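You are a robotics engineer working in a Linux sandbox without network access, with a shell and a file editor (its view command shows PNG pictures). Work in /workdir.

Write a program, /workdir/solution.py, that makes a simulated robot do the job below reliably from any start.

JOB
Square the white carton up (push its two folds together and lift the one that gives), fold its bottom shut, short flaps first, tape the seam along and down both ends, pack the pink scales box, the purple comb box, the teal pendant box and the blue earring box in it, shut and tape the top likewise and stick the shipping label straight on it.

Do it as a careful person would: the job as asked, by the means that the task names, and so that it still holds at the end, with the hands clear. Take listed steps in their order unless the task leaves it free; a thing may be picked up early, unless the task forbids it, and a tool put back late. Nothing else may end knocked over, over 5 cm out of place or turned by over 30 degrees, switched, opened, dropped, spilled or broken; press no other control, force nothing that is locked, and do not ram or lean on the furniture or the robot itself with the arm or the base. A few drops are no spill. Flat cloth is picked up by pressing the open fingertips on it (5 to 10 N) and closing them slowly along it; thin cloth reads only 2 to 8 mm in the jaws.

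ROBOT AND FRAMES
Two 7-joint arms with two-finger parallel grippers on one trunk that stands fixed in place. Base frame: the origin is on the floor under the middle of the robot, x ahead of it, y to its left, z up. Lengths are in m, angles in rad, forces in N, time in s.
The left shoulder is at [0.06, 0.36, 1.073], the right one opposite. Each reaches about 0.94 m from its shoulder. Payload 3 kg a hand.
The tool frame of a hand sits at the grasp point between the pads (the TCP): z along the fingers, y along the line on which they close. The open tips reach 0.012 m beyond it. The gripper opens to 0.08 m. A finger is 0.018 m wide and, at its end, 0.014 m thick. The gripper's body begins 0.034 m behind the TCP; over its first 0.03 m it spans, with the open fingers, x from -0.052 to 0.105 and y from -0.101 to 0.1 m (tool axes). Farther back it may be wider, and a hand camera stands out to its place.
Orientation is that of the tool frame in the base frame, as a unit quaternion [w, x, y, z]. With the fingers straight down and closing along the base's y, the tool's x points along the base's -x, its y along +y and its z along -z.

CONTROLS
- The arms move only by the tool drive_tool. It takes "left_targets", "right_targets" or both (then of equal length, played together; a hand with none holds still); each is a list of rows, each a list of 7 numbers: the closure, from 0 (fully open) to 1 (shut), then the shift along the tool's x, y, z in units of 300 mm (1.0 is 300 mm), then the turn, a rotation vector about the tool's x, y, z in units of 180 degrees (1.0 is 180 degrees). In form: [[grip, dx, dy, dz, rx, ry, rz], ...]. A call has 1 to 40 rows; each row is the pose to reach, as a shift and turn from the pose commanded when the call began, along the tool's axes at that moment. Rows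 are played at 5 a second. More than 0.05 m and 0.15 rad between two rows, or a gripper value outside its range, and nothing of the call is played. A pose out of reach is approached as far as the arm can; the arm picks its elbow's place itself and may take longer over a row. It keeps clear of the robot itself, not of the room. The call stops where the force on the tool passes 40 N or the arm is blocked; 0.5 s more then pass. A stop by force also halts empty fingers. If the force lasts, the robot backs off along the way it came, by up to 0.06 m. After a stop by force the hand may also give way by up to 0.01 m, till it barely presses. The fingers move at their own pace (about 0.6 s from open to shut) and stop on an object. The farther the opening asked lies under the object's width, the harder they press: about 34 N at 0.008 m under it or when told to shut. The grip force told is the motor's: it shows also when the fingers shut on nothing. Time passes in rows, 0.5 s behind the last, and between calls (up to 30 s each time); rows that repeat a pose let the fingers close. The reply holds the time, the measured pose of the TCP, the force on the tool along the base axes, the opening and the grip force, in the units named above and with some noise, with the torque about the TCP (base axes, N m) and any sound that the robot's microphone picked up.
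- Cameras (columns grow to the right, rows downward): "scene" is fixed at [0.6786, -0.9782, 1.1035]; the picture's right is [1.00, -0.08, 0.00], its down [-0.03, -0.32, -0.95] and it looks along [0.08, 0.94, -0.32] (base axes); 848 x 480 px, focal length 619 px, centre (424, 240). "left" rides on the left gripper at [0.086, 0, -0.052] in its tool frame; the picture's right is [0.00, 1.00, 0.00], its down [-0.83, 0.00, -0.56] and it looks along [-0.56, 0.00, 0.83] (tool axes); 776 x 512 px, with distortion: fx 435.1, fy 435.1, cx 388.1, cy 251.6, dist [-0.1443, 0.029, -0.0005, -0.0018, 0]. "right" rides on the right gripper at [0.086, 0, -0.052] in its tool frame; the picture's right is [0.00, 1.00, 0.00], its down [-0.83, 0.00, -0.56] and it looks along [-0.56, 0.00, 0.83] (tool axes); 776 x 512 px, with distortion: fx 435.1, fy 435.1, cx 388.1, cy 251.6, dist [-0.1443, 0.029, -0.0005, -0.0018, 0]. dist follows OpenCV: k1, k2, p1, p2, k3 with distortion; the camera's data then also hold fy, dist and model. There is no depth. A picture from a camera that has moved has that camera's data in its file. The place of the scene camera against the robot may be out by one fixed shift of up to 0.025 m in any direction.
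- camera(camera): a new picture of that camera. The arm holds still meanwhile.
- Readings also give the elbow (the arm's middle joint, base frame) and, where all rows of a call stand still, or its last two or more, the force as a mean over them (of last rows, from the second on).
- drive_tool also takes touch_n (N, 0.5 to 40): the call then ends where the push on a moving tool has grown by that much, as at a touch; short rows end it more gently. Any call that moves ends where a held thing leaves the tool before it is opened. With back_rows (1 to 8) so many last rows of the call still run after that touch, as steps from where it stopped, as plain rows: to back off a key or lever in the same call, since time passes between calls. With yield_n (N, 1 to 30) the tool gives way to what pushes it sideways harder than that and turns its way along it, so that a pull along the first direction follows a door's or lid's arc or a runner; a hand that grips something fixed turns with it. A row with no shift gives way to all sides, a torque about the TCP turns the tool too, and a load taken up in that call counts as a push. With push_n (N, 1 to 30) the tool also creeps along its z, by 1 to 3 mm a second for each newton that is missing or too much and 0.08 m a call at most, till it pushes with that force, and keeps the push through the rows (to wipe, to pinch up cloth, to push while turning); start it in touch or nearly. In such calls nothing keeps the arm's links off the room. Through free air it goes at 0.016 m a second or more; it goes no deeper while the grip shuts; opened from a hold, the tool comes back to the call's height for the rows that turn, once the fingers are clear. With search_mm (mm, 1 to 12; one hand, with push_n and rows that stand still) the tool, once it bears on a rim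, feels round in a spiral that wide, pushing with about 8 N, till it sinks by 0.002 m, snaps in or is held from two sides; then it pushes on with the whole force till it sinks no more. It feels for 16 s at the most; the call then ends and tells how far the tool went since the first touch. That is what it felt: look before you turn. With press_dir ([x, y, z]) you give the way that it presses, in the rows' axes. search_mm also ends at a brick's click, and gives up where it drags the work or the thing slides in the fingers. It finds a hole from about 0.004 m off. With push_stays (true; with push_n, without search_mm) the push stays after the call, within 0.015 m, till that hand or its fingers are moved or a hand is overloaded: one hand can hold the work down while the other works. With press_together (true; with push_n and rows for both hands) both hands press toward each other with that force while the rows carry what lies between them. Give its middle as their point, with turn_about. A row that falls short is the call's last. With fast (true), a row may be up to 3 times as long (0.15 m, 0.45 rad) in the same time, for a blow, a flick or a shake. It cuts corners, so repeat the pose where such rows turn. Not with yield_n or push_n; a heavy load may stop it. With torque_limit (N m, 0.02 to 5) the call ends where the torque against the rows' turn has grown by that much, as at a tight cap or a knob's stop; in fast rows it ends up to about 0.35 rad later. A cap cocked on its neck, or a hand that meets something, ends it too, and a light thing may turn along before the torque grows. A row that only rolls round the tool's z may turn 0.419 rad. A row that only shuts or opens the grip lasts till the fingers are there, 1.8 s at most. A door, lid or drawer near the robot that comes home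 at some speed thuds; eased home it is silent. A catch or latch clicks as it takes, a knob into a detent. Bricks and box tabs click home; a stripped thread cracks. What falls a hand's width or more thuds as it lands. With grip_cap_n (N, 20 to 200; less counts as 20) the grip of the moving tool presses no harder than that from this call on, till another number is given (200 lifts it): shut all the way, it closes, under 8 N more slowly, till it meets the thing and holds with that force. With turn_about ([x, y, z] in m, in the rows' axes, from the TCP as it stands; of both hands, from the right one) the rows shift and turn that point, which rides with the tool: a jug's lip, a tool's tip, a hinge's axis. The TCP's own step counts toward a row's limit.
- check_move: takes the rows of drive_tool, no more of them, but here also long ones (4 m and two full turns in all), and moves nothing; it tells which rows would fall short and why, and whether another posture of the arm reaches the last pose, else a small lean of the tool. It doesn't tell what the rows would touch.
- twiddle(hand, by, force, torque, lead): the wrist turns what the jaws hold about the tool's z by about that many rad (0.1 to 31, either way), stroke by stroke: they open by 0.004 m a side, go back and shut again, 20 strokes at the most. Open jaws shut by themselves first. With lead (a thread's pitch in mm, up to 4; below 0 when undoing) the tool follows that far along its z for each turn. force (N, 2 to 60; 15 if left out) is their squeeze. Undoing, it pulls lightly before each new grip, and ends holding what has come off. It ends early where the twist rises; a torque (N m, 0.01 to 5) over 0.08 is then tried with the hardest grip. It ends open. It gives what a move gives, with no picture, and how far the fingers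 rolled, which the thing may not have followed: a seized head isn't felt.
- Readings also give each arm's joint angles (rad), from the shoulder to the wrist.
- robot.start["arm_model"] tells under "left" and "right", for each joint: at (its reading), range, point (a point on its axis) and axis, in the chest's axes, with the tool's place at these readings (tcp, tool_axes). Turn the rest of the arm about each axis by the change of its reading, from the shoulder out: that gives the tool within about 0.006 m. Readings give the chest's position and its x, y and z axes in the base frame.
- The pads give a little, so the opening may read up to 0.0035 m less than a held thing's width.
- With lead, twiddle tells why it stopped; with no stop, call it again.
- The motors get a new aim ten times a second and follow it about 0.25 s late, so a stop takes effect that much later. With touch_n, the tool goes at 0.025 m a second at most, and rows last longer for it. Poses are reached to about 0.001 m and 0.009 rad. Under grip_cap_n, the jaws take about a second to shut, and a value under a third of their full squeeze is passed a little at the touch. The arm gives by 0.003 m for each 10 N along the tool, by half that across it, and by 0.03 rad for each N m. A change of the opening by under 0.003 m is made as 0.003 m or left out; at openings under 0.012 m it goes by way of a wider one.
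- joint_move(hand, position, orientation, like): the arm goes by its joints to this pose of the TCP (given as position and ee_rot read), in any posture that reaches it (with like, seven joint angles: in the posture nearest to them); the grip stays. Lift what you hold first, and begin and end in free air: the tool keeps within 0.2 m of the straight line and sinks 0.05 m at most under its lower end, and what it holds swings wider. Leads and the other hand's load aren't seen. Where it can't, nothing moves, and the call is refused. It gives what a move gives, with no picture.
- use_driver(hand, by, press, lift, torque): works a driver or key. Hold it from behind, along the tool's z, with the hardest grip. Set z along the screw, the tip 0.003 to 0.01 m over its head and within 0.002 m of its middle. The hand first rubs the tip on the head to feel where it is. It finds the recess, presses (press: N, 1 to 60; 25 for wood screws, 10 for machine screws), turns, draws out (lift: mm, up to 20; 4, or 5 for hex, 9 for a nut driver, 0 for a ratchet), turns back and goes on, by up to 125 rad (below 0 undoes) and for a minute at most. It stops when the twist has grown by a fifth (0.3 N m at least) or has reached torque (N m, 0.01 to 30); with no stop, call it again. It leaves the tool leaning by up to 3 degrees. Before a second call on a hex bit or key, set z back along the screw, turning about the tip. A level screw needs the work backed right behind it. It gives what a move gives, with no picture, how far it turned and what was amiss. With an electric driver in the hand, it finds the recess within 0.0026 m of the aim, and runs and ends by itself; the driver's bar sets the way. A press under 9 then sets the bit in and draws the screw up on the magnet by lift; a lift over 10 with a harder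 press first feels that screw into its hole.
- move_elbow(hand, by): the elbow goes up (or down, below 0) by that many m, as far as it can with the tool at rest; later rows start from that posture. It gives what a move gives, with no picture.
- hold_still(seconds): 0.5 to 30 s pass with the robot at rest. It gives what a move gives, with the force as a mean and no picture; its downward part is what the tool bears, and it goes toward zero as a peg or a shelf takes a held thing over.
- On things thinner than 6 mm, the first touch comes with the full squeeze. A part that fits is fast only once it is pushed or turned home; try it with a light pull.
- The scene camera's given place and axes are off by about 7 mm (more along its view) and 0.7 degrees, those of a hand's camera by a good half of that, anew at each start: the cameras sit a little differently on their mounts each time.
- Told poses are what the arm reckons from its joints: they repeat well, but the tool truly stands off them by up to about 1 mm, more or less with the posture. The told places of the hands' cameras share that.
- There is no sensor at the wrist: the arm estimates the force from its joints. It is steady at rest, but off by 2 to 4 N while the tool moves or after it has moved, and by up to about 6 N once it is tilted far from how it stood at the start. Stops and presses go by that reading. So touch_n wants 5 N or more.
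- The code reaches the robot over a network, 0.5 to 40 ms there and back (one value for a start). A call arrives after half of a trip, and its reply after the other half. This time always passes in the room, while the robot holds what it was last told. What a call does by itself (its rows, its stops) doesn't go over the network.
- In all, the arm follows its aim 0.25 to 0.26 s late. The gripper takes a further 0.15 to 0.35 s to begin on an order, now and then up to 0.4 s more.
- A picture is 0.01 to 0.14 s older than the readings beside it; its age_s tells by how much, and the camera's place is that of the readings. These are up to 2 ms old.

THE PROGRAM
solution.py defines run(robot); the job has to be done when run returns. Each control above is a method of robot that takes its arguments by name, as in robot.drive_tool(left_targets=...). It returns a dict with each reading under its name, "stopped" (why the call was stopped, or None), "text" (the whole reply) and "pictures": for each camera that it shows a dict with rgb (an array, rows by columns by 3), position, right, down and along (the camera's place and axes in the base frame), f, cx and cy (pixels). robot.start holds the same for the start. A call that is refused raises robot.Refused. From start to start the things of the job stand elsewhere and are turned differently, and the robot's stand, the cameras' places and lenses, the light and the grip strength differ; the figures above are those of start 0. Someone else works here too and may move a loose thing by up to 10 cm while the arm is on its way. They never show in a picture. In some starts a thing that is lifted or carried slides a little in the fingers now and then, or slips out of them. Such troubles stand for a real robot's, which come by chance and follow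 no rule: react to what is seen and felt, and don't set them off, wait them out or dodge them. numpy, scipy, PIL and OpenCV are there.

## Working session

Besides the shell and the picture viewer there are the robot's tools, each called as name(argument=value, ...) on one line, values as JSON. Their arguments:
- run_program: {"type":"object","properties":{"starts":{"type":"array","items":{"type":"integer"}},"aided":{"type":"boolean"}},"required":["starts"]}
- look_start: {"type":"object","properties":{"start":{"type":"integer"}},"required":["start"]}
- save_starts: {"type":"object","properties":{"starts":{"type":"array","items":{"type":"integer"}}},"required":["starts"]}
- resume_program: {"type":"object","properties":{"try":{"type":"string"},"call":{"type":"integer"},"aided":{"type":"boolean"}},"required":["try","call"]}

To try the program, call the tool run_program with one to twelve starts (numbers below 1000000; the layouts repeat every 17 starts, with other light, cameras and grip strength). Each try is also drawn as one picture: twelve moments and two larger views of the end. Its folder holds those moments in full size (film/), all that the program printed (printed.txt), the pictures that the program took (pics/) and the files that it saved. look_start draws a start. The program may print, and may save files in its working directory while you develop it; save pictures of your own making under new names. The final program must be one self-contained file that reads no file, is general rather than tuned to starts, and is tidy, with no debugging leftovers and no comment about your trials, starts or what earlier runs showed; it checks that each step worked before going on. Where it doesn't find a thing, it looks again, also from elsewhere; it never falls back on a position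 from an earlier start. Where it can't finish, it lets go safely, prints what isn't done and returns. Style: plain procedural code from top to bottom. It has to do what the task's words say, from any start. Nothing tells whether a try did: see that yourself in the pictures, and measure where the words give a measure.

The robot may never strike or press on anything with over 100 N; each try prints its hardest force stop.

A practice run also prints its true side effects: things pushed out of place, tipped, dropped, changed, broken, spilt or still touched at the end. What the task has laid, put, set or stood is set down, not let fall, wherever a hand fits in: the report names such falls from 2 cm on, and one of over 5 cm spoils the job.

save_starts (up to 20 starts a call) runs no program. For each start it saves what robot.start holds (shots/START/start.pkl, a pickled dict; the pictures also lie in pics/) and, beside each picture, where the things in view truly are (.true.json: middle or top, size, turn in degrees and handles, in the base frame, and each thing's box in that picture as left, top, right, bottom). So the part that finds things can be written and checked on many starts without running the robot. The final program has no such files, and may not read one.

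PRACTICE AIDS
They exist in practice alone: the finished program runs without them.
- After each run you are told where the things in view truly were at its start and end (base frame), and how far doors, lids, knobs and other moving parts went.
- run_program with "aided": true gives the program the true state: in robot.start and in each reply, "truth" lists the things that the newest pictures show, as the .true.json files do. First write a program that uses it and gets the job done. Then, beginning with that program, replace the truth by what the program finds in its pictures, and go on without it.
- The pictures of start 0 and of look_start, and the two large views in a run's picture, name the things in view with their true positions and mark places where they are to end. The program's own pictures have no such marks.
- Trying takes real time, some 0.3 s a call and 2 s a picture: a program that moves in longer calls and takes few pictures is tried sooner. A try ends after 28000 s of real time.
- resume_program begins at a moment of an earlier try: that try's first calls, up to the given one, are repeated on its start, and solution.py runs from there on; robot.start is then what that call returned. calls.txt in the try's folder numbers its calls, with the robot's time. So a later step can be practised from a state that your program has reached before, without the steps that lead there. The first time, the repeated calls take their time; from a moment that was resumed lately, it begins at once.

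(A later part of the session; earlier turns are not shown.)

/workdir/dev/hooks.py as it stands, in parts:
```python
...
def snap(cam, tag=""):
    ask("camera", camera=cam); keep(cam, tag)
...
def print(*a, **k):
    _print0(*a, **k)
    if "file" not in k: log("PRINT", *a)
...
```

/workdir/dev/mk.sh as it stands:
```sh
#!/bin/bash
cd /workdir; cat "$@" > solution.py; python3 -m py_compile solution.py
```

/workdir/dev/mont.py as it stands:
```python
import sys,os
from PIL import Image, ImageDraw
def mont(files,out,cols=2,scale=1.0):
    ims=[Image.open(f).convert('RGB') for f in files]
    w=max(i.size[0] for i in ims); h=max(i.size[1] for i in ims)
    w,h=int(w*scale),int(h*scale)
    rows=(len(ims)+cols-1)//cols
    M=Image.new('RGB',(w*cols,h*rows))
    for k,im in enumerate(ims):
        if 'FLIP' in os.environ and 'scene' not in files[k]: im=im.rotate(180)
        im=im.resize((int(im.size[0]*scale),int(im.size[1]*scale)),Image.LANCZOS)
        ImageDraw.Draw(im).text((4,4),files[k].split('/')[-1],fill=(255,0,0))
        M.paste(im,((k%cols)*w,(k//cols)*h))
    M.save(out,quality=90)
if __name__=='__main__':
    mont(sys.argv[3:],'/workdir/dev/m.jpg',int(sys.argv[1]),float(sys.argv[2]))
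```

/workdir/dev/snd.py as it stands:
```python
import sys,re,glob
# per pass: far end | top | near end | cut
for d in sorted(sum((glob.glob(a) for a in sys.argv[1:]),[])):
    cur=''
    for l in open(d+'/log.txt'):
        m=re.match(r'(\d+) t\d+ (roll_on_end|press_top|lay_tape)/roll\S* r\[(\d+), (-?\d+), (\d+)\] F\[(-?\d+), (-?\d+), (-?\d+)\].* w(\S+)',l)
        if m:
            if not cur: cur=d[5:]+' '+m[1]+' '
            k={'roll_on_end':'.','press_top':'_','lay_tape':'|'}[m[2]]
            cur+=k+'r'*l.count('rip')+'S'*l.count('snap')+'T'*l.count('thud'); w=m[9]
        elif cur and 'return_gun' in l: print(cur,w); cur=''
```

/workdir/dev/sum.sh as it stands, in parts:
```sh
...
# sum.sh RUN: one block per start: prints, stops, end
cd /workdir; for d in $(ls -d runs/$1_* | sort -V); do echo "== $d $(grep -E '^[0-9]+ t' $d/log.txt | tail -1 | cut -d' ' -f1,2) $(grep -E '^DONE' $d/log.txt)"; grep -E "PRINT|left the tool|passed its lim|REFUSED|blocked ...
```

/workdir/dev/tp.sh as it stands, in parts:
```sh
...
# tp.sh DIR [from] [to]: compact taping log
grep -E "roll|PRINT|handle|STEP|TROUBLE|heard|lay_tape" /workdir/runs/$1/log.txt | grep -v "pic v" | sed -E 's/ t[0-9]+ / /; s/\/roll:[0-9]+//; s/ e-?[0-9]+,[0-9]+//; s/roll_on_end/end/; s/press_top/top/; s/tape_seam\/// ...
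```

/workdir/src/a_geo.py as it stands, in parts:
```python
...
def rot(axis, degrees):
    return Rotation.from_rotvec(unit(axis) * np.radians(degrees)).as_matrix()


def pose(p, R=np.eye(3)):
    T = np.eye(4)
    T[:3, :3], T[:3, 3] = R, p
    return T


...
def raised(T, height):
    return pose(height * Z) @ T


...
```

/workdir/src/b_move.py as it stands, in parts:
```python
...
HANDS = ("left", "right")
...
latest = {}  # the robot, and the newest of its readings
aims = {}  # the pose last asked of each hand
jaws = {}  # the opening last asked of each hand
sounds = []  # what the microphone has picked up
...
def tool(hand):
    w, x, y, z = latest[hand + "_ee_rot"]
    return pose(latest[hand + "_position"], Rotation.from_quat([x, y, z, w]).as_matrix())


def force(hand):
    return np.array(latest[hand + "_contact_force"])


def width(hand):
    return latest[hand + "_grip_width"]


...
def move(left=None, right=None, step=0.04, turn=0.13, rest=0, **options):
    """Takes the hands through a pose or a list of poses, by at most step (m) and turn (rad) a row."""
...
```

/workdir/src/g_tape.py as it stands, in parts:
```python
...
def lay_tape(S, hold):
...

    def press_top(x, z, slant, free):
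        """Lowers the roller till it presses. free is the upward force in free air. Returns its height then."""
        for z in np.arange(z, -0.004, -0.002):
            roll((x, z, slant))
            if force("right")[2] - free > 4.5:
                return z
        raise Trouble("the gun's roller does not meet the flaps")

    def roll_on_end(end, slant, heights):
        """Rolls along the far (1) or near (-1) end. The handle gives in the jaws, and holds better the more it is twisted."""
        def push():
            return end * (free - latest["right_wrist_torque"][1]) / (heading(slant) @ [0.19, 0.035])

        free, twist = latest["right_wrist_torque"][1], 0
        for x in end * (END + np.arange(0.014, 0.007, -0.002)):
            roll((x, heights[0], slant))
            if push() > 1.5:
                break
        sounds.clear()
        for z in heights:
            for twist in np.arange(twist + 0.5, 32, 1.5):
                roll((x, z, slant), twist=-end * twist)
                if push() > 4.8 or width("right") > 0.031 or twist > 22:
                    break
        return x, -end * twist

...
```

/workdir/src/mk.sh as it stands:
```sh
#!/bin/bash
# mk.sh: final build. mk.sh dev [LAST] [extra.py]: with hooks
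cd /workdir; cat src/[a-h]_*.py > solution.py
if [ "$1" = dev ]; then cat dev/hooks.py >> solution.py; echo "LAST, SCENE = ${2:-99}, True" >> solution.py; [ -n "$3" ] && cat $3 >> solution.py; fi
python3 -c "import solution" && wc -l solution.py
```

run_program(starts=[47,37,52,8,44], aided=true)

```text
start 47: the program ran to its end; ended at 1417 s after 692 calls; force stops 0; side effects: none; picture: runs/090_start47/film.png
truly, at the start (base frame, m): white carton middle [0.725, -0.165, 0.742], turned -90.0 degrees; pink scales box middle [0.59, 0.014, 0.756], turned 118.0 degrees; white carton inside top [0.68, -0.165, 0.828], turned -90.0 degrees; purple comb box middle [0.746, 0.038, 0.752], turned 99.0 degrees; teal pendant box middle [0.628, 0.268, 0.754], turned -136.0 degrees; blue earring box middle [0.609, 0.157, 0.755], turned -46.0 degrees; shipping label middle [0.83, 0.07, 0.815], turned -90.0 degrees; white carton back bottom flap middle [0.631, -0.335, 0.752], turned to 0.0 degrees (shut 90.0, open 0.0); white carton front bottom flap middle [0.631, -0.165, 0.742], turned to 0.0 degrees (shut 90.0, open 0.0); white carton left bottom flap middle [0.635, -0.13, 0.749], turned to 0.0 degrees (shut 90.0, open 0.0); white carton right bottom flap middle [0.635, -0.37, 0.745], turned to -0.0 degrees (shut 90.0, open 0.0); white carton back wall middle [0.725, -0.335, 0.752], turned to 178.0 degrees (shut 90.0, open 0.0); white carton left wall middle [0.725, -0.13, 0.749], turned to 2.0 degrees (shut 90.0, open 0.0); white carton right wall middle [0.725, -0.37, 0.745], turned to 2.0 degrees (shut 90.0, open 0.0); white carton back top flap middle [0.819, -0.335, 0.752], turned to 0.0 degrees (shut 90.0, open 0.0); white carton front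 top flap middle [0.819, -0.165, 0.742], turned to 0.0 degrees (shut 90.0, open 0.0)
truly, at the end (base frame, m): white carton middle [0.642, -0.051, 0.876], turned 180.0 degrees; pink scales box middle [0.608, 0.071, 0.756], turned 142.0 degrees; white carton inside top [0.642, -0.138, 0.921], turned 180.0 degrees; purple comb box middle [0.746, 0.038, 0.752], turned 99.0 degrees; teal pendant box middle [0.628, 0.268, 0.754], turned -136.0 degrees; blue earring box middle [0.609, 0.157, 0.755], turned -46.0 degrees; shipping label middle [0.83, 0.07, 0.815], turned -90.0 degrees; white carton back wall middle [0.647, -0.225, 0.876], turned to 88.3 degrees (shut 90.0, open 0.0); white carton back bottom flap middle [0.647, -0.182, 0.928], turned to 89.4 degrees (shut 90.0, open 0.0); white carton front bottom flap middle [0.642, -0.094, 0.927], turned to 89.8 degrees (shut 90.0, open 0.0); white carton right bottom flap middle [0.566, -0.137, 0.923], turned to 89.7 degrees (shut 90.0, open 0.0); teal tape gun middle [0.752, -0.575, 0.769], turned 3.0 degrees; white carton back top flap middle [0.647, -0.224, 0.783], turned to 0.7 degrees (shut 90.0, open 0.0); white carton right wall middle [0.523, -0.138, 0.876], turned to 91.7 degrees (shut 90.0, open 0.0); white carton front top flap middle [0.642, -0.052, 0.783], turned to 0.7 degrees (shut 90.0, open 0.0); label feeder middle [0.856, 0.07, 0.777], turned -90.0 degrees
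truly, parts that move: white carton back bottom flap turns from 90 (shut) to 0 (open) degrees: 0 at the start, 0 to 89.9 on the way, 89.4 at the end; white carton front bottom flap turns from 90 (shut) to 0 (open) degrees: 0 at the start, 0 to 90.3 on the way, 89.8 at the end; white carton left bottom flap turns from 90 (shut) to 0 (open) degrees: 0 at the start, 0 to 157.1 on the way, 91.1 at the end; white carton right bottom flap turns from 90 (shut) to 0 (open) degrees: -0 at the start, -0 to 154 on the way, 89.7 at the end; white carton back wall turns from 90 (shut) to 0 (open) degrees: 178 at the start, 45 to 178 on the way, 88.3 at the end; white carton left wall turns from 90 (shut) to 0 (open) degrees: 2 at the start, 2 to 135 on the way, 91.7 at the end; white carton right wall turns from 90 (shut) to 0 (open) degrees: 2 at the start, 2 to 135 on the way, 91.7 at the end; white carton back top flap turns from 90 (shut) to 0 (open) degrees: 0 at the start, -0.4 to 1.4 on the way, 0.7 at the end
Laying the gun down, because the gun has slid in the fingers.
Laying the gun down, because the gun has slid in the fingers.
Laying the gun down, because the gun's roller hangs on the carton's edge.
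Laying the gun down, because the gun has slid in the fingers.
Laying the gun down, because the gun has slid in the fingers.
Laying the gun down, because the gun's roller hangs on the carton's edge.
TROUBLE tape the bottom the seam could not be taped

start 37: the program ran to its end; ended at 1057 s after 502 calls; force stops 0; side effects: none; picture: runs/090_start37/film.png
truly, at the start (base frame, m): white carton middle [0.704, -0.068, 0.742], turned -77.0 degrees; pink scales box middle [0.656, 0.133, 0.756], turned 73.0 degrees; white carton inside top [0.66, -0.078, 0.828], turned -77.0 degrees; purple comb box middle [0.778, 0.173, 0.752], turned -70.0 degrees; teal pendant box middle [0.65, 0.256, 0.754], turned -80.0 degrees; blue earring box middle [0.846, 0.347, 0.755], turned -12.0 degrees; shipping label middle [0.893, 0.134, 0.815], turned -108.0 degrees; white carton back bottom flap middle [0.65, -0.254, 0.752], turned to 0.0 degrees (shut 90.0, open 0.0); white carton front bottom flap middle [0.612, -0.089, 0.742], turned to 0.0 degrees (shut 90.0, open 0.0); white carton right bottom flap middle [0.662, -0.288, 0.745], turned to -0.0 degrees (shut 90.0, open 0.0); white carton left bottom flap middle [0.608, -0.054, 0.749], turned to 0.0 degrees (shut 90.0, open 0.0); white carton left wall middle [0.696, -0.034, 0.749], turned to 2.0 degrees (shut 90.0, open 0.0); white carton back wall middle [0.742, -0.233, 0.752], turned to 178.0 degrees (shut 90.0, open 0.0); white carton right wall middle [0.75, -0.268, 0.745], turned to 2.0 degrees (shut 90.0, open 0.0); white carton left top flap middle [0.783, -0.013, 0.749], turned to 0.0 degrees (shut 90.0, open 0.0); label feeder middle [0.918, 0.125, 0.777], turned -108.0 degrees
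truly, at the end (base frame, m): white carton middle [0.638, -0.052, 0.792], turned 2.0 degrees; shipping label middle [0.642, -0.097, 0.845], turned -88.0 degrees; white carton back top flap middle [0.636, -0.182, 0.843], turned to 90.1 degrees (shut 90.0, open 0.0); white carton back wall middle [0.637, -0.226, 0.792], turned to 88.2 degrees (shut 90.0, open 0.0); white carton front top flap middle [0.64, -0.095, 0.843], turned to 90.3 degrees (shut 90.0, open 0.0); white carton left top flap middle [0.559, -0.142, 0.839], turned to 90.8 degrees (shut 90.0, open 0.0); teal tape gun middle [0.867, -0.452, 0.769], turned 8.0 degrees; white carton right top flap middle [0.717, -0.135, 0.838], turned to 91.5 degrees (shut 90.0, open 0.0); white carton left wall middle [0.516, -0.142, 0.792], turned to 91.8 degrees (shut 90.0, open 0.0)
truly, parts that move: white carton back bottom flap turns from 90 (shut) to 0 (open) degrees: 0 at the start, 0 to 90.2 on the way, 90 at the end; white carton front bottom flap turns from 90 (shut) to 0 (open) degrees: 0 at the start, 0 to 90.3 on the way, 90 at the end; white carton right bottom flap turns from 90 (shut) to 0 (open) degrees: -0 at the start, -0 to 154.1 on the way, 89.9 at the end; white carton left bottom flap turns from 90 (shut) to 0 (open) degrees: 0 at the start, 0 to 160.2 on the way, 89.9 at the end; white carton left wall turns from 90 (shut) to 0 (open) degrees: 2 at the start, 2 to 135 on the way, 91.8 at the end; white carton back wall turns from 90 (shut) to 0 (open) degrees: 178 at the start, 45 to 178 on the way, 88.2 at the end; white carton right wall turns from 90 (shut) to 0 (open) degrees: 2 at the start, 2 to 135 on the way, 91.8 at the end; white carton left top flap turns from 90 (shut) to 0 (open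) degrees: 0 at the start, 0 to 156.6 on the way, 90.8 at the end

start 52: the program ran to its end; ended at 1003 s after 478 calls; force stops 0; side effects: none; picture: runs/090_start52/film.png
truly, at the start (base frame, m): white carton middle [0.72, -0.195, 0.742], turned -86.0 degrees; pink scales box middle [0.758, 0.228, 0.756], turned -58.0 degrees; white carton inside top [0.676, -0.198, 0.828], turned -86.0 degrees; purple comb box middle [0.76, 0.058, 0.752], turned -134.0 degrees; teal pendant box middle [0.657, 0.129, 0.754], turned 80.0 degrees; blue earring box middle [0.901, 0.206, 0.755], turned -23.0 degrees; shipping label middle [0.899, 0.033, 0.815], turned -85.0 degrees; white carton front bottom flap middle [0.627, -0.201, 0.742], turned to 0.0 degrees (shut 90.0, open 0.0); white carton left bottom flap middle [0.628, -0.166, 0.749], turned to 0.0 degrees (shut 90.0, open 0.0); white carton back bottom flap middle [0.638, -0.371, 0.752], turned to 0.0 degrees (shut 90.0, open 0.0); white carton right bottom flap middle [0.645, -0.406, 0.745], turned to -0.0 degrees (shut 90.0, open 0.0); white carton left wall middle [0.718, -0.16, 0.749], turned to 2.0 degrees (shut 90.0, open 0.0); white carton back wall middle [0.732, -0.364, 0.752], turned to 178.0 degrees (shut 90.0, open 0.0); white carton right wall middle [0.734, -0.4, 0.745], turned to 2.0 degrees (shut 90.0, open 0.0); white carton left top flap middle [0.808, -0.154, 0.749], turned to 0.0 degrees (shut 90.0, open 0.0); white carton front top flap middle [0.814, -0.189, 0.742], turned to 0.0 degrees (shut 90.0, open 0.0)
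truly, at the end (base frame, m): white carton middle [0.639, -0.051, 0.792], turned 1.0 degrees; shipping label middle [0.642, -0.096, 0.845], turned -89.0 degrees; white carton back top flap middle [0.637, -0.182, 0.843], turned to 90.1 degrees (shut 90.0, open 0.0); white carton back wall middle [0.638, -0.225, 0.792], turned to 88.4 degrees (shut 90.0, open 0.0); white carton front top flap middle [0.64, -0.094, 0.843], turned to 90.3 degrees (shut 90.0, open 0.0); white carton left top flap middle [0.56, -0.141, 0.838], turned to 91.2 degrees (shut 90.0, open 0.0); teal tape gun middle [0.815, -0.612, 0.769], turned -19.0 degrees; white carton right top flap middle [0.717, -0.135, 0.838], turned to 92.2 degrees (shut 90.0, open 0.0); white carton left wall middle [0.517, -0.141, 0.792], turned to 91.6 degrees (shut 90.0, open 0.0)
truly, parts that move: white carton front bottom flap turns from 90 (shut) to 0 (open) degrees: 0 at the start, 0 to 90.2 on the way, 90 at the end; white carton left bottom flap turns from 90 (shut) to 0 (open) degrees: 0 at the start, 0 to 161.2 on the way, 89.9 at the end; white carton back bottom flap turns from 90 (shut) to 0 (open) degrees: 0 at the start, 0 to 90.3 on the way, 90 at the end; white carton right bottom flap turns from 90 (shut) to 0 (open) degrees: -0 at the start, -0 to 153.6 on the way, 89.9 at the end; white carton left wall turns from 90 (shut) to 0 (open) degrees: 2 at the start, 2 to 135 on the way, 91.6 at the end; white carton back wall turns from 90 (shut) to 0 (open) degrees: 178 at the start, 45 to 178 on the way, 88.4 at the end; white carton right wall turns from 90 (shut) to 0 (open) degrees: 2 at the start, 2 to 135 on the way, 91.6 at the end; white carton left top flap turns from 90 (shut) to 0 (open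) degrees: 0 at the start, 0 to 157.5 on the way, 91.2 at the end

start 8: the program ran to its end; ended at 281 s after 139 calls; force stops 0; side effects: none; picture: runs/090_start8/film.png
truly, at the start (base frame, m): white carton middle [0.718, -0.184, 0.742], turned -95.0 degrees; pink scales box middle [0.653, 0.148, 0.756], turned -100.0 degrees; white carton inside top [0.673, -0.18, 0.828], turned -95.0 degrees; purple comb box middle [0.625, 0.032, 0.752], turned 15.0 degrees; teal pendant box middle [0.729, 0.29, 0.754], turned 44.0 degrees; blue earring box middle [0.768, 0.16, 0.755], turned -94.0 degrees; shipping label middle [0.75, 0.044, 0.815], turned -97.0 degrees; label feeder middle [0.775, 0.041, 0.777], turned -97.0 degrees; white carton left bottom flap middle [0.631, -0.141, 0.749], turned to 0.0 degrees (shut 90.0, open 0.0); white carton front bottom flap middle [0.624, -0.175, 0.742], turned to 0.0 degrees (shut 90.0, open 0.0); white carton back bottom flap middle [0.609, -0.345, 0.752], turned to 0.0 degrees (shut 90.0, open 0.0); white carton right bottom flap middle [0.61, -0.38, 0.745], turned to -0.0 degrees (shut 90.0, open 0.0); white carton left wall middle [0.721, -0.149, 0.749], turned to 2.0 degrees (shut 90.0, open 0.0); white carton back wall middle [0.703, -0.353, 0.752], turned to 178.0 degrees (shut 90.0, open 0.0); white carton right wall middle [0.7, -0.388, 0.745], turned to 2.0 degrees (shut 90.0, open 0.0)
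truly, at the end (base frame, m): white carton middle [0.638, -0.052, 0.876], turned -179.0 degrees; pink scales box middle [0.653, 0.148, 0.756], turned -100.0 degrees; purple comb box middle [0.625, 0.032, 0.752], turned 15.0 degrees; teal pendant box middle [0.729, 0.29, 0.754], turned 44.0 degrees; blue earring box middle [0.768, 0.16, 0.755], turned -94.0 degrees; shipping label middle [0.75, 0.044, 0.815], turned -97.0 degrees; white carton back bottom flap middle [0.645, -0.192, 0.954], turned to 51.5 degrees (shut 90.0, open 0.0); white carton back wall middle [0.646, -0.225, 0.876], turned to 88.2 degrees (shut 90.0, open 0.0); teal tape gun middle [0.992, -0.172, 0.817], turned 129.0 degrees; white carton left top flap middle [0.764, -0.138, 0.787], turned to -0.2 degrees (shut 90.0, open 0.0); white carton front bottom flap middle [0.639, -0.086, 0.954], turned to 52.0 degrees (shut 90.0, open 0.0); white carton back top flap middle [0.646, -0.225, 0.783], turned to 0.9 degrees (shut 90.0, open 0.0); white carton right bottom flap middle [0.563, -0.138, 0.924], turned to 89.6 degrees (shut 90.0, open 0.0); carton leaflet middle [1.119, -0.212, 0.873], turned -85.0 degrees; white carton right wall middle [0.52, -0.14, 0.876], turned to 91.8 degrees (shut 90.0, open 0.0); white carton front top flap middle [0.638, -0.052, 0.783], turned to 0.2 degrees (shut 90.0, open 0.0)
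truly, parts that move: white carton left bottom flap turns from 90 (shut) to 0 (open) degrees: 0 at the start, 0 to 158.1 on the way, 92.1 at the end; white carton front bottom flap turns from 90 (shut) to 0 (open) degrees: 0 at the start, -1.5 to 89 on the way, 52 at the end; white carton back bottom flap turns from 90 (shut) to 0 (open) degrees: 0 at the start, -1.5 to 90.3 on the way, 51.5 at the end; white carton right bottom flap turns from 90 (shut) to 0 (open) degrees: -0 at the start, -0 to 153.6 on the way, 89.6 at the end; white carton left wall turns from 90 (shut) to 0 (open) degrees: 2 at the start, 2 to 135 on the way, 91.8 at the end; white carton back wall turns from 90 (shut) to 0 (open) degrees: 178 at the start, 45 to 178 on the way, 88.2 at the end; white carton right wall turns from 90 (shut) to 0 (open) degrees: 2 at the start, 2 to 135 on the way, 91.8 at the end; white carton right top flap turns from 90 (shut) to 0 (open) degrees: -0 at the start, -0 to 0.1 on the way, 0 at the end
Laying the gun down, because a held thing slipped out of the fingers.
The tape gun is not back yet, because the arm stopped: a pose is out of reach.
The tape gun is not back yet, because the arm stopped: a pose is out of reach.
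The tape gun is not back yet, because the arm stopped: a pose is out of reach.
The tape gun is not back yet, because the arm stopped: a pose is out of reach.
The tape gun is not back yet, because the arm stopped: a pose is out of reach.
The tape gun is not back yet, because the arm stopped: a pose is out of reach.
TROUBLE tape the bottom the tape gun could not be laid back

start 44: the program ran to its end; ended at 1174 s after 556 calls; force stops 0; side effects: none; picture: runs/090_start44/film.png
truly, at the start (base frame, m): white carton middle [0.725, -0.201, 0.742], turned -94.0 degrees; pink scales box middle [0.605, 0.047, 0.756], turned -87.0 degrees; white carton inside top [0.681, -0.198, 0.828], turned -94.0 degrees; purple comb box middle [0.713, 0.068, 0.752], turned 89.0 degrees; teal pendant box middle [0.66, 0.181, 0.754], turned -173.0 degrees; blue earring box middle [0.76, 0.23, 0.755], turned 73.0 degrees; shipping label middle [0.83, 0.07, 0.815], turned -90.0 degrees; white carton front bottom flap middle [0.631, -0.195, 0.742], turned to 0.0 degrees (shut 90.0, open 0.0); white carton left bottom flap middle [0.638, -0.16, 0.749], turned to 0.0 degrees (shut 90.0, open 0.0); white carton back bottom flap middle [0.62, -0.364, 0.752], turned to 0.0 degrees (shut 90.0, open 0.0); white carton left wall middle [0.727, -0.166, 0.749], turned to 2.0 degrees (shut 90.0, open 0.0); white carton right bottom flap middle [0.622, -0.4, 0.745], turned to -0.0 degrees (shut 90.0, open 0.0); white carton back wall middle [0.714, -0.37, 0.752], turned to 178.0 degrees (shut 90.0, open 0.0); white carton right wall middle [0.712, -0.406, 0.745], turned to 2.0 degrees (shut 90.0, open 0.0); white carton left top flap middle [0.817, -0.172, 0.749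], turned to 0.0 degrees (shut 90.0, open 0.0); white carton front top flap middle [0.819, -0.207, 0.742], turned to 0.0 degrees (shut 90.0, open 0.0)
truly, at the end (base frame, m): white carton middle [0.642, -0.056, 0.795], turned 1.0 degrees; shipping label middle [0.647, -0.097, 0.847], turned -89.0 degrees; teal tape gun middle [0.721, -0.588, 0.769], turned 5.0 degrees; white carton back top flap middle [0.639, -0.187, 0.844], turned to 90.3 degrees (shut 90.0, open 0.0); white carton back wall middle [0.64, -0.23, 0.792], turned to 88.1 degrees (shut 90.0, open 0.0); white carton front top flap middle [0.643, -0.1, 0.845], turned to 90.3 degrees (shut 90.0, open 0.0); white carton left top flap middle [0.563, -0.147, 0.839], turned to 92.6 degrees (shut 90.0, open 0.0); label feeder middle [0.856, 0.07, 0.777], turned -90.0 degrees; white carton right top flap middle [0.72, -0.14, 0.839], turned to 92.8 degrees (shut 90.0, open 0.0); white carton left wall middle [0.519, -0.146, 0.794], turned to 91.9 degrees (shut 90.0, open 0.0)
truly, parts that move: white carton front bottom flap turns from 90 (shut) to 0 (open) degrees: 0 at the start, 0 to 89.1 on the way, 89 at the end; white carton left bottom flap turns from 90 (shut) to 0 (open) degrees: 0 at the start, 0 to 160.8 on the way, 89.7 at the end; white carton back bottom flap turns from 90 (shut) to 0 (open) degrees: 0 at the start, 0 to 90 on the way, 89 at the end; white carton left wall turns from 90 (shut) to 0 (open) degrees: 2 at the start, 2 to 135 on the way, 91.9 at the end; white carton right bottom flap turns from 90 (shut) to 0 (open) degrees: -0 at the start, -0 to 152.8 on the way, 89.7 at the end; white carton back wall turns from 90 (shut) to 0 (open) degrees: 178 at the start, 45 to 178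 on the way, 88.1 at the end; white carton right wall turns from 90 (shut) to 0 (open) degrees: 2 at the start, 2 to 135 on the way, 91.9 at the end; white carton left top flap turns from 90 (shut) to 0 (open) degrees: 0 at the start, 0 to 159.2 on the way, 92.6 at the end
Laying the gun down, because a held thing slipped out of the fingers.
```

```bash
cd /workdir && python3 dev/snd.py runs/090_start47 runs/090_start37 runs/090_start52 runs/090_start44; python3 dev/near.py 'runs/090_*' | cut -c1-170; grep -E "handle|PRINT" runs/090_start47/log.txt | cut -c1-120; grep -nE "left the tool|held thing" -A3 runs/090_start8/log.txt | cut -c1-220 | head -20;  grep -nE "left the tool|held thing" -A3 runs/090_start44/log.txt | cut -c1-220 | head -8
```

```text
090_start37 125 |............r..r...r.|_____r|rr_rrr__rrr|rrr|..........r.....r....r..||S 29.8
090_start37 375 |......r........rS.r....r|_____r|rr_rrr_r_rrr|rr|...........r....r..r.|rS 28.6
090_start44 166 |.....r...r..r..r...|_________|r_rrr__rrr|rrr|...r.....r..r......||S 25.9
090_start44 434 |......r.r..r.r..|____________|rr_rrr__rrr|rrr|....r....r....r..rS||S 25.0
090_start47 113 |.....................r.r..r||___r|rr_rrr__rrr_|rrr|......................|S 32.0
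090_start47 317 |....................r..r..r||___r|_rrrr_rrr|rrr|...r................r....|r||r|| 25.3
090_start47 434 |..................r......||_______| 25.5
090_start47 612 |.......................r.||________| 25.3
090_start52 104 |...........r....r.r.|______r|rr_rrr__rrr|rrr|..........r.r....r....||S 29.4
090_start52 356 |......r......rS..r....r|______r|rr_rrr_rrr|rrr|..........r....r.r.rS.||S 28.1
090_start37 160 n 21 x 360 366 z 1054 T0 -0.27 dT 0.77 0.86 0.78 0.65 0.90 Fx 0 -4 w 29.4 rip 11000100 gunyaw 4.0 cut ['182'] 181
090_start37 412 n 18 x 355 358 z 974 T0 -0.16 dT 0.65 0.65 0.60 0.63 0.69 Fx -2 -6 w 28.3 rip 11010 gunyaw 0.0 cut ['430'] 430
090_start44 203 n 16 x 366 371 z 1053 T0 0.13 dT 0.99 0.82 0.92 0.93 1.04 Fx -3 -11 w 25.6 rip 1101000000 gunyaw 3.0 cut ['220'] 219
090_start44 471 n 14 x 369 374 z 968 T0 0.26 dT 0.80 0.84 0.71 1.00 0.83 Fx -3 -10 w 25.0 rip 11000101 gunyaw 1.0 cut ['486'] 485
090_start47 154 n 22 x 356 361 z 1057 T0 0.55 dT 0.66 0.73 0.62 0.58 0.77 Fx -2 -6 w 32.0 rip 000000 gunyaw 0.0 cut ['176'] 176
090_start47 356 n 23 x 358 364 z 1057 T0 -0.44 dT 0.98 0.48 1.00 0.04 0.55 Fx -3 -1 w 22.0 rip 100000010000 gunyaw 3.0 cut [] 379
090_start52 139 n 19 x 359 363 z 1055 T0 0.21 dT 0.53 0.52 0.52 0.55 0.73 Fx 2 -4 w 29.2 rip 1100010000 gunyaw 6.0 cut ['159'] 158
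090_start52 391 n 17 x 356 360 z 970 T0 0.03 dT 0.63 0.79 0.84 0.91 0.80 Fx 0 -4 w 27.8 rip 11110 gunyaw 0.0 cut ['409'] 408
   pic v019_right_see_handle
   handle [-1.  0. -8.] 0.138 plate 11 [-48.  17.   6.]
   pic v020_right_see_handle
   handle [-1.  0. -2.] 0.262 plate 16 [-50.  17.  18.]
   pic v021_right_see_handle
   handle [-0.  0. -1.] 0.272 plate 19 [-50.  17.  19.]
   pic v032_right_see_handle
   handle [-1.  0. -9.] 0.134 plate 10 [-48.  17.   6.]
   pic v033_right_see_handle
   handle [0. 0. 0.] 0.258 plate 18 [-51.  17.  20.]
   pic v034_right_see_handle
   handle [0. 0. 1.] 0.271 plate 21 [-51.  17.  20.]
PRINT Laying the gun down, because the gun has slid in the fingers.
   pic v045_right_see_handle
   handle [-1.  0. -8.] 0.134 plate 11 [-49.  18.   7.]
   pic v046_right_see_handle
   handle [0. 0. 0.] 0.243 plate 19 [-52.  17.  21.]
   pic v047_right_see_handle
   handle [0. 0. 2.] 0.263 plate 23 [-52.  18.  20.]
PRINT Laying the gun down, because the gun has slid in the fingers.
   pic v058_right_see_handle
   handle [-1.  0. -9.] 0.143 plate 10 [-48.  17.   6.]
   pic v059_right_see_handle
   handle [-0.  0. -1.] 0.245 plate 18 [-52.  17.  19.]
   pic v060_right_see_handle
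   handle [-0.  0. -0.] 0.252 plate 20 [-51.  18.  19.]
   pic v071_right_see_handle
   handle [-1.  0. -8.] 0.138 plate 13 [-50.  17.   7.]
   pic v072_right_see_handle
   handle [0. 0. 1.] 0.246 plate 19 [-52.  17.  22.]
   pic v073_right_see_handle
   handle [0. 0. 2.] 0.255 plate 22 [-52.  17.  22.]
PRINT Laying the gun down, because the gun's roller hangs on the carton's edge.
   pic v086_right_see_handle
   handle [-1.  0. -8.] 0.14 plate 11 [-49.  17.   7.]
   pic v087_right_see_handle
   handle [ 3.  0. 16.] 0.167 plate 34 [-55.  17.  33.]
PRINT Laying the gun down, because the gun has slid in the fingers.
   pic v097_right_see_handle
   handle [-1.  0. -8.] 0.135 plate 14 [-50.  18.   6.]
   pic v098_right_see_handle
   handle [ 3.  0. 16.] 0.185 plate 36 [-52.  17.  33.]
PRINT Laying the gun down, because the gun has slid in the fingers.
   pic v108_right_see_handle
   handle [-1.  0. -8.] 0.133 plate 12 [-49.  18.   6.]
   pic v109_right_see_handle
   handle [0. 0. 0.] 0.25 plate 19 [-52.  17.  21.]
   pic v110_right_see_handle
   handle [0. 0. 1.] 0.262 plate 22 [-52.  17.  20.]
PRINT Laying the gun down, because the gun's roller hangs on the carton's edge.
PRINT TROUBLE tape the bottom the seam could not be taped
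179:107 t237 lay_tape/roll:1062 r[842, -150, 1064] F[1, 1, 0] T0.18 w0.0 e-37,118 heard: thud stopped in row 7 (right hand): the held thing left the tool; the commanded pose is now the measured one
180-     = C[.639 -.052 .876] y-179.0 t90 Bb=85 fb=85 lb=92 lw=92 rb=90; gun[.992 -.172 .817] y129.0 t90
181:PRINT Laying the gun down, because a held thing slipped out of the fingers.
182-108 t238 return_gun/grip:169 r[842, -150, 1064] F[1, 1, 0] T0.19 w0.0 e-37,118
183-109 t239 return_gun/grip:169 r[842, -150, 1064] F[1, 1, 0] T0.26 w50.5 e-37,118
184-110 t240 tape_seam/return_gun:1144 r[842, -199, 1076] F[1, 2, 0] T0.21 w50.5 e-39,118
168:108 t241 tape_seam/bring_gun:1035 r[718, -428, 871] F[0, 2, -1] T-0.03 w0.0 e-38,128 stopped in row 26 (right hand): the held thing left the tool; the commanded pose is now the measured one
169-     = C[.64 -.049 .876] y-179.0 t90 Bb=85 fb=85 lw=92 rb=90; gun[.704 -.457 .769] y-66.0 t0
170:PRINT Laying the gun down, because a held thing slipped out of the fingers.
171-109 t242 return_gun/grip:169 r[718, -428, 871] F[0, 2, -1] T-0.01 w0.0 e-38,128
172-110 t243 return_gun/grip:169 r[718, -428, 871] F[0, 2, -1] T-0.04 w49.6 e-38,128
173-111 t244 tape_seam/return_gun:1144 r[720, -442, 919] F[-1, 1, -1] T-0.05 w49.6 e-38,129
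```

View /workdir/runs/090_start8/film.png

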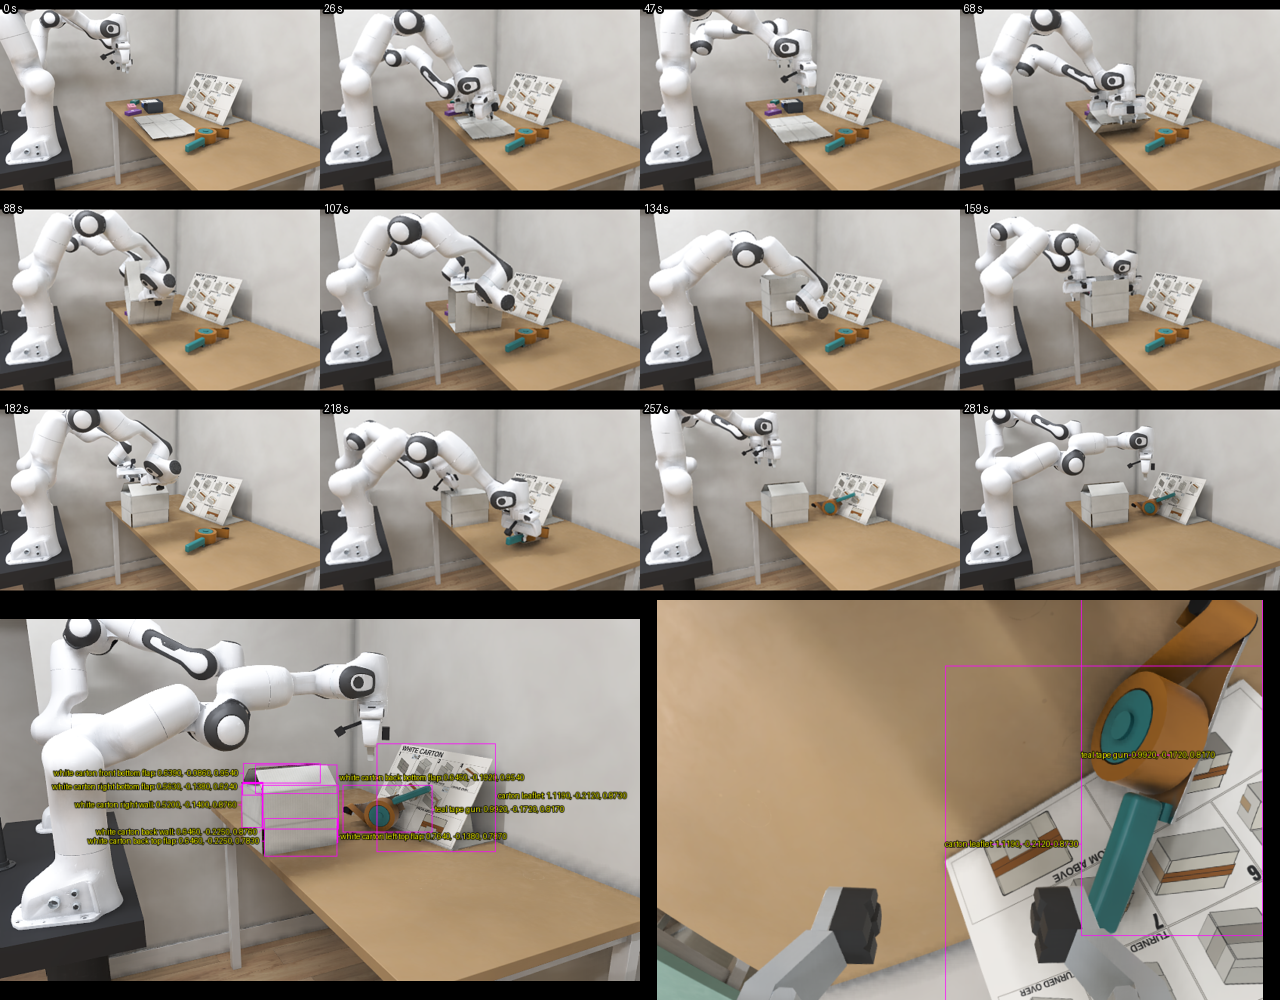

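```bash
cd /workdir; sed -n '/^113 /,/^180 /p' runs/090_start47/log.txt | grep -v "pic v" | sed -E 's/ t[0-9]+ / /; s/\/roll:[0-9]+//; s/ e-?[0-9]+,[0-9]+//; s/roll_on_end/end/; s/press_top/top/; s/tape_seam\///; s/heard: //; s/, /,/g; s/ t90 Bb[^;]*//' | cut -c1-100 | awk '/^ *=/{printf " %s", $0; next} {printf "\n%s", $0}' | sed -E 's/ += / = /' | cut -c1-130
```

```text
113 lay_tape r[845,-140,1065] F[-1,-2,-7] T0.19 w22.0 = C[.639 -.051 .876] y-179.0 Bb=88 fb=88 lb=91 rb=90; gun[.857 -.134 1.01] y
114 end r[836,-140,1064] F[0,-1,-6] T0.20 w22.0 = gun[.848 -.134 1.01] y-175.0 t90
115 end r[835,-140,1065] F[0,-1,-6] T0.18 w22.0 = gun[.846 -.134 1.01] y-175.0 t90
116 end r[833,-140,1065] F[0,-1,-7] T0.20 w22.0 = gun[.845 -.134 1.01] y-175.0 t90
117 end r[831,-140,1064] F[2,-2,-6] T-0.14 w22.0 = gun[.843 -.134 1.01] y-174.0 t90
118 end r[831,-140,1064] F[2,-1,-6] T-0.29 w22.0
119 end r[831,-140,1065] F[3,0,-5] T-0.36 w22.2 = C[.639 -.052 .876] y-179.0 Bb=88 fb=88 lb=91 rb=90; gun[.843 -.134 1.011] y-173.
120 end r[831,-140,1065] F[2,-1,-7] T-0.39 w23.0 = gun[.843 -.134 1.01] y-172.0 t89
121 end r[832,-139,1066] F[2,0,-7] T-0.41 w23.2 = gun[.844 -.134 1.01] y-171.0 t89
122 end r[832,-139,1066] F[1,-2,-6] T-0.47 w24.0 = gun[.843 -.134 1.01] y-171.0 t89
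123 end r[832,-139,1065] F[2,-3,-5] T-0.44 w24.3 = gun[.843 -.134 1.009] y-169.0 t89
124 end r[832,-139,1065] F[3,0,-6] T-0.37 w25.0
125 end r[832,-139,1065] F[3,-2,-7] T-0.57 w25.5
126 end r[832,-139,1065] F[4,0,-7] T-0.47 w26.0 = gun[.843 -.134 1.008] y-165.0 t89
127 end r[832,-139,1065] F[3,-2,-7] T-0.56 w26.7 = gun[.843 -.134 1.008] y-166.0 t89
128 end r[832,-139,1066] F[3,0,-7] T-0.59 w27.5 = gun[.843 -.134 1.008] y-165.0 t89
129 end r[832,-139,1066] F[3,-1,-6] T-0.55 w28.0 = gun[.844 -.134 1.008] y-165.0 t89
130 end r[832,-140,1065] F[3,-2,-8] T-0.53 w28.8 = C[.639 -.052 .876] y-179.0 Bb=88 fb=89 lb=91 rb=90; gun[.844 -.134 1.007] y-162
131 end r[832,-140,1065] F[4,-2,-7] T-0.68 w29.3 = gun[.844 -.135 1.007] y-160.0 t89
132 end r[833,-140,1065] F[3,-2,-8] T-0.50 w30.0 = gun[.844 -.135 1.006] y-161.0 t89
133 end r[832,-141,1065] F[4,-1,-5] T-0.53 w30.7 = gun[.844 -.135 1.006] y-158.0 t88
134 end r[832,-140,1077] F[2,0,-8] T-0.65 w31.2 rip = gun[.844 -.136 1.017] y-155.0 t88
135 end r[832,-140,1089] F[4,-1,-6] T-0.84 w31.5 rip = gun[.843 -.135 1.029] y-155.0 t88
136 end r[831,-139,1101] F[4,-1,-9] T-0.74 w32.0 = gun[.843 -.135 1.041] y-152.0 t88
137 end r[831,-140,1113] F[3,-1,-8] T-0.59 w32.0 rip = gun[.842 -.135 1.053] y-153.0 t88
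138 lay_tape r[736,-142,1152] F[1,-1,-5] T0.49 w22.0 = gun[.77 -.139 1.095] y-9.0 t87
139 lay_tape r[736,-142,1152] F[1,-2,-5] T0.49 w22.0
140 top r[736,-142,1150] F[1,-1,-5] T0.40 w22.0 = gun[.77 -.139 1.093] y-9.0 t87
141 top r[737,-142,1148] F[0,0,-4] T0.26 w22.0 = C[.639 -.052 .876] y-179.0 Bb=90 fb=90 lb=91 rb=90; gun[.77 -.14 1.091] y-8.0 t88
142 top r[736,-142,1148] F[-1,0,0] T0.22 w22.0 rip
143 lay_tape r[695,-144,1147] F[2,-1,4] T-0.04 w22.0 rip,rip = gun[.73 -.141 1.091] y-7.0 t88
144 lay_tape:1106 l[578,20,994] F[0,2,0] T-0.02 w63.5 = C[.639 -.052 .876] y-179.0 Bb=90 fb=90 lb=91 lw=92 rb=90
145 lay_tape/grip:169 l[578,21,994] F[0,2,-1] T-0.09 w79.5 = gun[.729 -.141 1.091] y-7.0 t88
146 lay_tape:1108 l[643,-76,954] F[1,2,0] T-0.14 w79.5
147 lay_tape:1109 l[643,-77,943] F[-2,2,12] T0.16 w79.5
148 top r[555,-147,1127] F[0,-1,-3] T0.28 w22.0 rip,rip,rip = gun[.606 -.144 1.085] y-3.0 t88
149 top r[555,-146,1126] F[-1,-2,2] T0.01 w22.0
150 top r[473,-148,1112] F[0,-1,-2] T0.09 w22.0 rip,rip,rip = C[.639 -.053 .876] y-179.0 Bb=90 fb=90 lb=91 lw=92 rb=90; gun[.529 -
151 top r[473,-149,1112] F[-1,-1,1] T-0.11 w22.0
152 lay_tape r[395,-150,1098] F[2,0,-3] T-0.07 w22.2 rip,rip,rip = C[.639 -.052 .876] y-179.0 Bb=90 fb=90 lb=91 lw=92 rb=90; gun[.
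153 lay_tape r[353,-151,1057] F[-2,-2,-6] T0.55 w22.0 = gun[.415 -.148 1.036] y-2.0 t89
154 end r[356,-151,1057] F[-2,0,-7] T0.55 w22.0 = gun[.419 -.148 1.036] y-2.0 t89
155 end r[358,-152,1057] F[-3,-1,-7] T0.74 w22.0 = gun[.42 -.148 1.035] y-2.0 t89
156 end r[360,-151,1058] F[-3,-1,-7] T0.73 w22.2 = gun[.423 -.148 1.034] y-2.0 t89
157 end r[362,-151,1057] F[-4,-1,-7] T0.77 w22.5 = gun[.424 -.148 1.033] y-2.0 t89
158 end r[362,-152,1057] F[-3,0,-7] T0.77 w22.7
159 end r[362,-152,1057] F[-2,-1,-6] T0.77 w23.5 = gun[.424 -.15 1.033] y-2.0 t89
160 end r[362,-153,1057] F[-4,-1,-7] T0.86 w23.8
161 end r[362,-154,1056] F[-2,-1,-7] T0.91 w24.5 = gun[.425 -.151 1.032] y-2.0 t89
162 end r[362,-155,1057] F[-4,0,-7] T0.84 w25.0 = gun[.425 -.152 1.032] y-2.0 t90
163 end r[362,-156,1057] F[-4,0,-8] T0.90 w25.7 = gun[.425 -.153 1.032] y-1.0 t90
164 end r[362,-157,1057] F[-4,0,-6] T0.96 w26.2 = gun[.425 -.154 1.031] y-1.0 t90
165 end r[362,-157,1057] F[-2,-2,-7] T1.00 w27.0 = gun[.426 -.154 1.031] y-1.0 t90
166 end r[362,-158,1057] F[-3,0,-7] T1.11 w27.5 = C[.639 -.053 .876] y-179.0 Bb=90 fb=90 lb=91 lw=92 rb=90; gun[.426 -.155 1.031] 
167 end r[362,-159,1057] F[-4,0,-7] T1.09 w28.3 = gun[.426 -.156 1.031] y-1.0 t91
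168 end r[362,-160,1057] F[-5,0,-8] T1.16 w29.0 = C[.64 -.052 .876] y-179.0 Bb=90 fb=90 lb=91 lw=92 rb=90; gun[.426 -.156 1.03] y-
169 end r[361,-160,1057] F[-5,-1,-5] T1.21 w29.5 = gun[.426 -.157 1.03] y-1.0 t91
170 end r[362,-161,1046] F[-5,0,-7] T1.10 w29.7 = gun[.427 -.158 1.019] y0.0 t91
171 end r[362,-162,1046] F[-4,-1,-6] T1.19 w30.5
172 end r[362,-162,1046] F[-5,-1,-7] T1.28 w31.2 = gun[.427 -.159 1.019] y0.0 t91
173 end r[362,-162,1034] F[-5,0,-6] T1.17 w31.5 = gun[.427 -.159 1.007] y0.0 t92
174 end r[362,-163,1024] F[-5,-1,-7] T1.13 w31.8 = gun[.427 -.159 .997] y0.0 t92
175 end r[362,-163,1013] F[-6,0,-6] T1.32 w32.0 = gun[.427 -.16 .985] y0.0 t92
176 lay_tape r[392,-160,1039] F[-6,0,-7] T1.05 w32.0 snap = gun[.451 -.157 1.0] y-2.0 t90
177 return_gun/grip:169 r[392,-160,1039] F[-6,0,-7] T1.04 w32.0
178 return_gun/withdraw_gun:1048 r[370,-156,1049] F[-1,0,-8] T0.45 w30.5 = gun[.433 -.154 1.013] y-2.0 t90      = C[.64 -.052 .876
180 return_gun/withdraw_gun:1049 r[723,-434,968] F[-2,-1,3] T0.86 w22.2
```

```bash
cd /workdir && cat > dev/x_near2.py <<'E'
def run(robot):
    latest.update(robot.start, robot=robot)
    for hand in HANDS: aims[hand], jaws[hand] = tool(hand), 0.08
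    jaws["right"] = 0
    T0 = aims["right"]; P = np.array([0.511, -0.148, 0.911])
    def about(P, R): return pose(P) @ pose([0, 0, 0], R) @ pose(-P)
    def go(tag, T, **k):
        sounds.clear(); move(right=T, **{"step": 0.004, "turn": 0.06, "rest": 3, **k})
        g = [t for t in latest["truth"] if "gun" in t["name"]]
        print(tag, force("right").round(1), latest["right_wrist_torque"][1], width("right"), g and (g[0]["centre"], g[0]["yaw"], g[0]["tilt"]), sounds)
        return "rip" in sounds
    print(latest["right_grip_force"], latest["right_joint angles"])
    for tag, T in (("still", T0), ("up4", raised(T0, 0.004)), ("up8", raised(T0, 0.008)), ("back", T0), ("yaw+4", about(P, rot(Z, 4)) @ T0), ("yaw+8", about(P, rot(Z, 8)) @ T0), ("yaw-4", about(P, rot(Z, -4)) @ T0), ("back", T0),
                   ("slant+5", about(P, rot(Y, -5)) @ T0), ("slant+9", about(P, rot(Y, -9)) @ T0)):
        if go(tag, T): break
    snap("scene", "a")
E
src/mk.sh dev 99 dev/x_near2.py
```

```text
1388 solution.py
```

resume_program(try="090_start47", call=169, aided=true)

```text
start 47: the program ran to its end; ended at 372 s after 11 calls; force stops 0; side effects: parcel front bottom is still touched; parcel gun is still touched; picture: runs/091_start47/film.png
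truly, at the start (base frame, m): white carton middle [0.725, -0.165, 0.742], turned -90.0 degrees; pink scales box middle [0.59, 0.014, 0.756], turned 118.0 degrees; white carton inside top [0.68, -0.165, 0.828], turned -90.0 degrees; purple comb box middle [0.746, 0.038, 0.752], turned 99.0 degrees; teal pendant box middle [0.628, 0.268, 0.754], turned -136.0 degrees; blue earring box middle [0.609, 0.157, 0.755], turned -46.0 degrees; shipping label middle [0.83, 0.07, 0.815], turned -90.0 degrees; white carton back bottom flap middle [0.631, -0.335, 0.752], turned to 0.0 degrees (shut 90.0, open 0.0); white carton front bottom flap middle [0.631, -0.165, 0.742], turned to 0.0 degrees (shut 90.0, open 0.0); white carton left bottom flap middle [0.635, -0.13, 0.749], turned to 0.0 degrees (shut 90.0, open 0.0); white carton right bottom flap middle [0.635, -0.37, 0.745], turned to -0.0 degrees (shut 90.0, open 0.0); white carton back wall middle [0.725, -0.335, 0.752], turned to 178.0 degrees (shut 90.0, open 0.0); white carton left wall middle [0.725, -0.13, 0.749], turned to 2.0 degrees (shut 90.0, open 0.0); white carton right wall middle [0.725, -0.37, 0.745], turned to 2.0 degrees (shut 90.0, open 0.0); white carton back top flap middle [0.819, -0.335, 0.752], turned to 0.0 degrees (shut 90.0, open 0.0); white carton front top flap middle [0.819, -0.165, 0.742], turned to 0.0 degrees (shut 90.0, open 0.0)
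truly, at the end (base frame, m): white carton middle [0.64, -0.051, 0.876], turned -179.0 degrees; pink scales box middle [0.608, 0.071, 0.756], turned 142.0 degrees; white carton inside top [0.642, -0.138, 0.921], turned -179.0 degrees; purple comb box middle [0.746, 0.038, 0.752], turned 99.0 degrees; teal pendant box middle [0.628, 0.268, 0.754], turned -136.0 degrees; blue earring box middle [0.609, 0.157, 0.755], turned -46.0 degrees; shipping label middle [0.83, 0.07, 0.815], turned -90.0 degrees; white carton front bottom flap middle [0.641, -0.095, 0.927], turned to 90.3 degrees (shut 90.0, open 0.0); teal tape gun middle [0.417, -0.157, 1.018], turned -3.0 degrees; white carton right bottom flap middle [0.566, -0.138, 0.923], turned to 90.0 degrees (shut 90.0, open 0.0); white carton left bottom flap middle [0.724, -0.138, 0.921], turned to 93.3 degrees (shut 90.0, open 0.0); white carton back bottom flap middle [0.649, -0.182, 0.927], turned to 90.2 degrees (shut 90.0, open 0.0); white carton left wall middle [0.767, -0.136, 0.876], turned to 92.1 degrees (shut 90.0, open 0.0); white carton right wall middle [0.523, -0.141, 0.876], turned to 92.1 degrees (shut 90.0, open 0.0); white carton front top flap middle [0.64, -0.052, 0.783], turned to 0.7 degrees (shut 90.0, open 0.0); white carton back wall middle [0.65, -0.225, 0.876], turned to 87.9 degrees (shut 90.0, open 0.0)
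truly, parts that move: white carton back bottom flap turns from 90 (shut) to 0 (open) degrees: 0 at the start, 0 to 90.3 on the way, 90.2 at the end; white carton front bottom flap turns from 90 (shut) to 0 (open) degrees: 0 at the start, 0 to 90.3 on the way, 90.3 at the end; white carton left bottom flap turns from 90 (shut) to 0 (open) degrees: 0 at the start, 0 to 160.2 on the way, 93.3 at the end; white carton right bottom flap turns from 90 (shut) to 0 (open) degrees: -0 at the start, -0 to 153.6 on the way, 90 at the end; white carton back wall turns from 90 (shut) to 0 (open) degrees: 178 at the start, 45 to 178 on the way, 87.9 at the end; white carton left wall turns from 90 (shut) to 0 (open) degrees: 2 at the start, 2 to 135 on the way, 92.1 at the end; white carton right wall turns from 90 (shut) to 0 (open) degrees: 2 at the start, 2 to 135 on the way, 92.1 at the end; white carton back top flap turns from 90 (shut) to 0 (open) degrees: 0 at the start, 0 to 0.3 on the way, 0.2 at the end
20.4 [0.312, -0.557, -0.262, 2.995, 1.634, 1.246, -0.595]
still [-4.3 -0.6 -6.4] 1.24 0.0295 ([0.427, -0.157, 1.03], -3.0, 90) []
up4 [-3.  -0.4 -7.7] 0.97 0.0297 ([0.427, -0.157, 1.034], -3.0, 90) []
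up8 [-3.8 -0.9 -7.5] 0.98 0.0297 ([0.427, -0.158, 1.037], -3.0, 90) []
back [-5.1 -1.2 -7.3] 0.93 0.0297 ([0.427, -0.157, 1.029], -3.0, 90) []
yaw+4 [-1.7  0.6 -7.5] 1.09 0.0297 ([0.428, -0.163, 1.03], 1.0, 90) []
yaw+8 [-3.9  1.3 -6.3] 1.26 0.0297 ([0.429, -0.169, 1.029], 5.0, 90) []
yaw-4 [-3.6 -2.8 -7.5] 0.86 0.03 ([0.427, -0.152, 1.029], -7.0, 90) []
back [-2.1 -0.1 -7.9] 0.75 0.03 ([0.427, -0.158, 1.029], -3.0, 90) []
slant+5 [-3.3 -1.2 -5.9] 0.97 0.0302 ([0.418, -0.157, 1.02], -3.0, 90) []
slant+9 [-1.9 -1.6 -7.7] 0.84 0.0305 ([0.417, -0.157, 1.018], -3.0, 90) []
```

```bash
cd /workdir && ls runs/090_start47 | grep -E "v01[5-9]|v02[01]" | grep png; python3 dev/mont.py 2 0.7 runs/090_start47/v017*.png runs/090_start47/v018*.png runs/090_start47/v019*.png runs/090_start47/v021*.png
```

```text
v015_right_locate_carton.png
v016_right_locate.png
v017_right_hover.png
v018_right_hover.png
v019_right_see_handle.png
v020_right_see_handle.png
v021_right_see_handle.png
```

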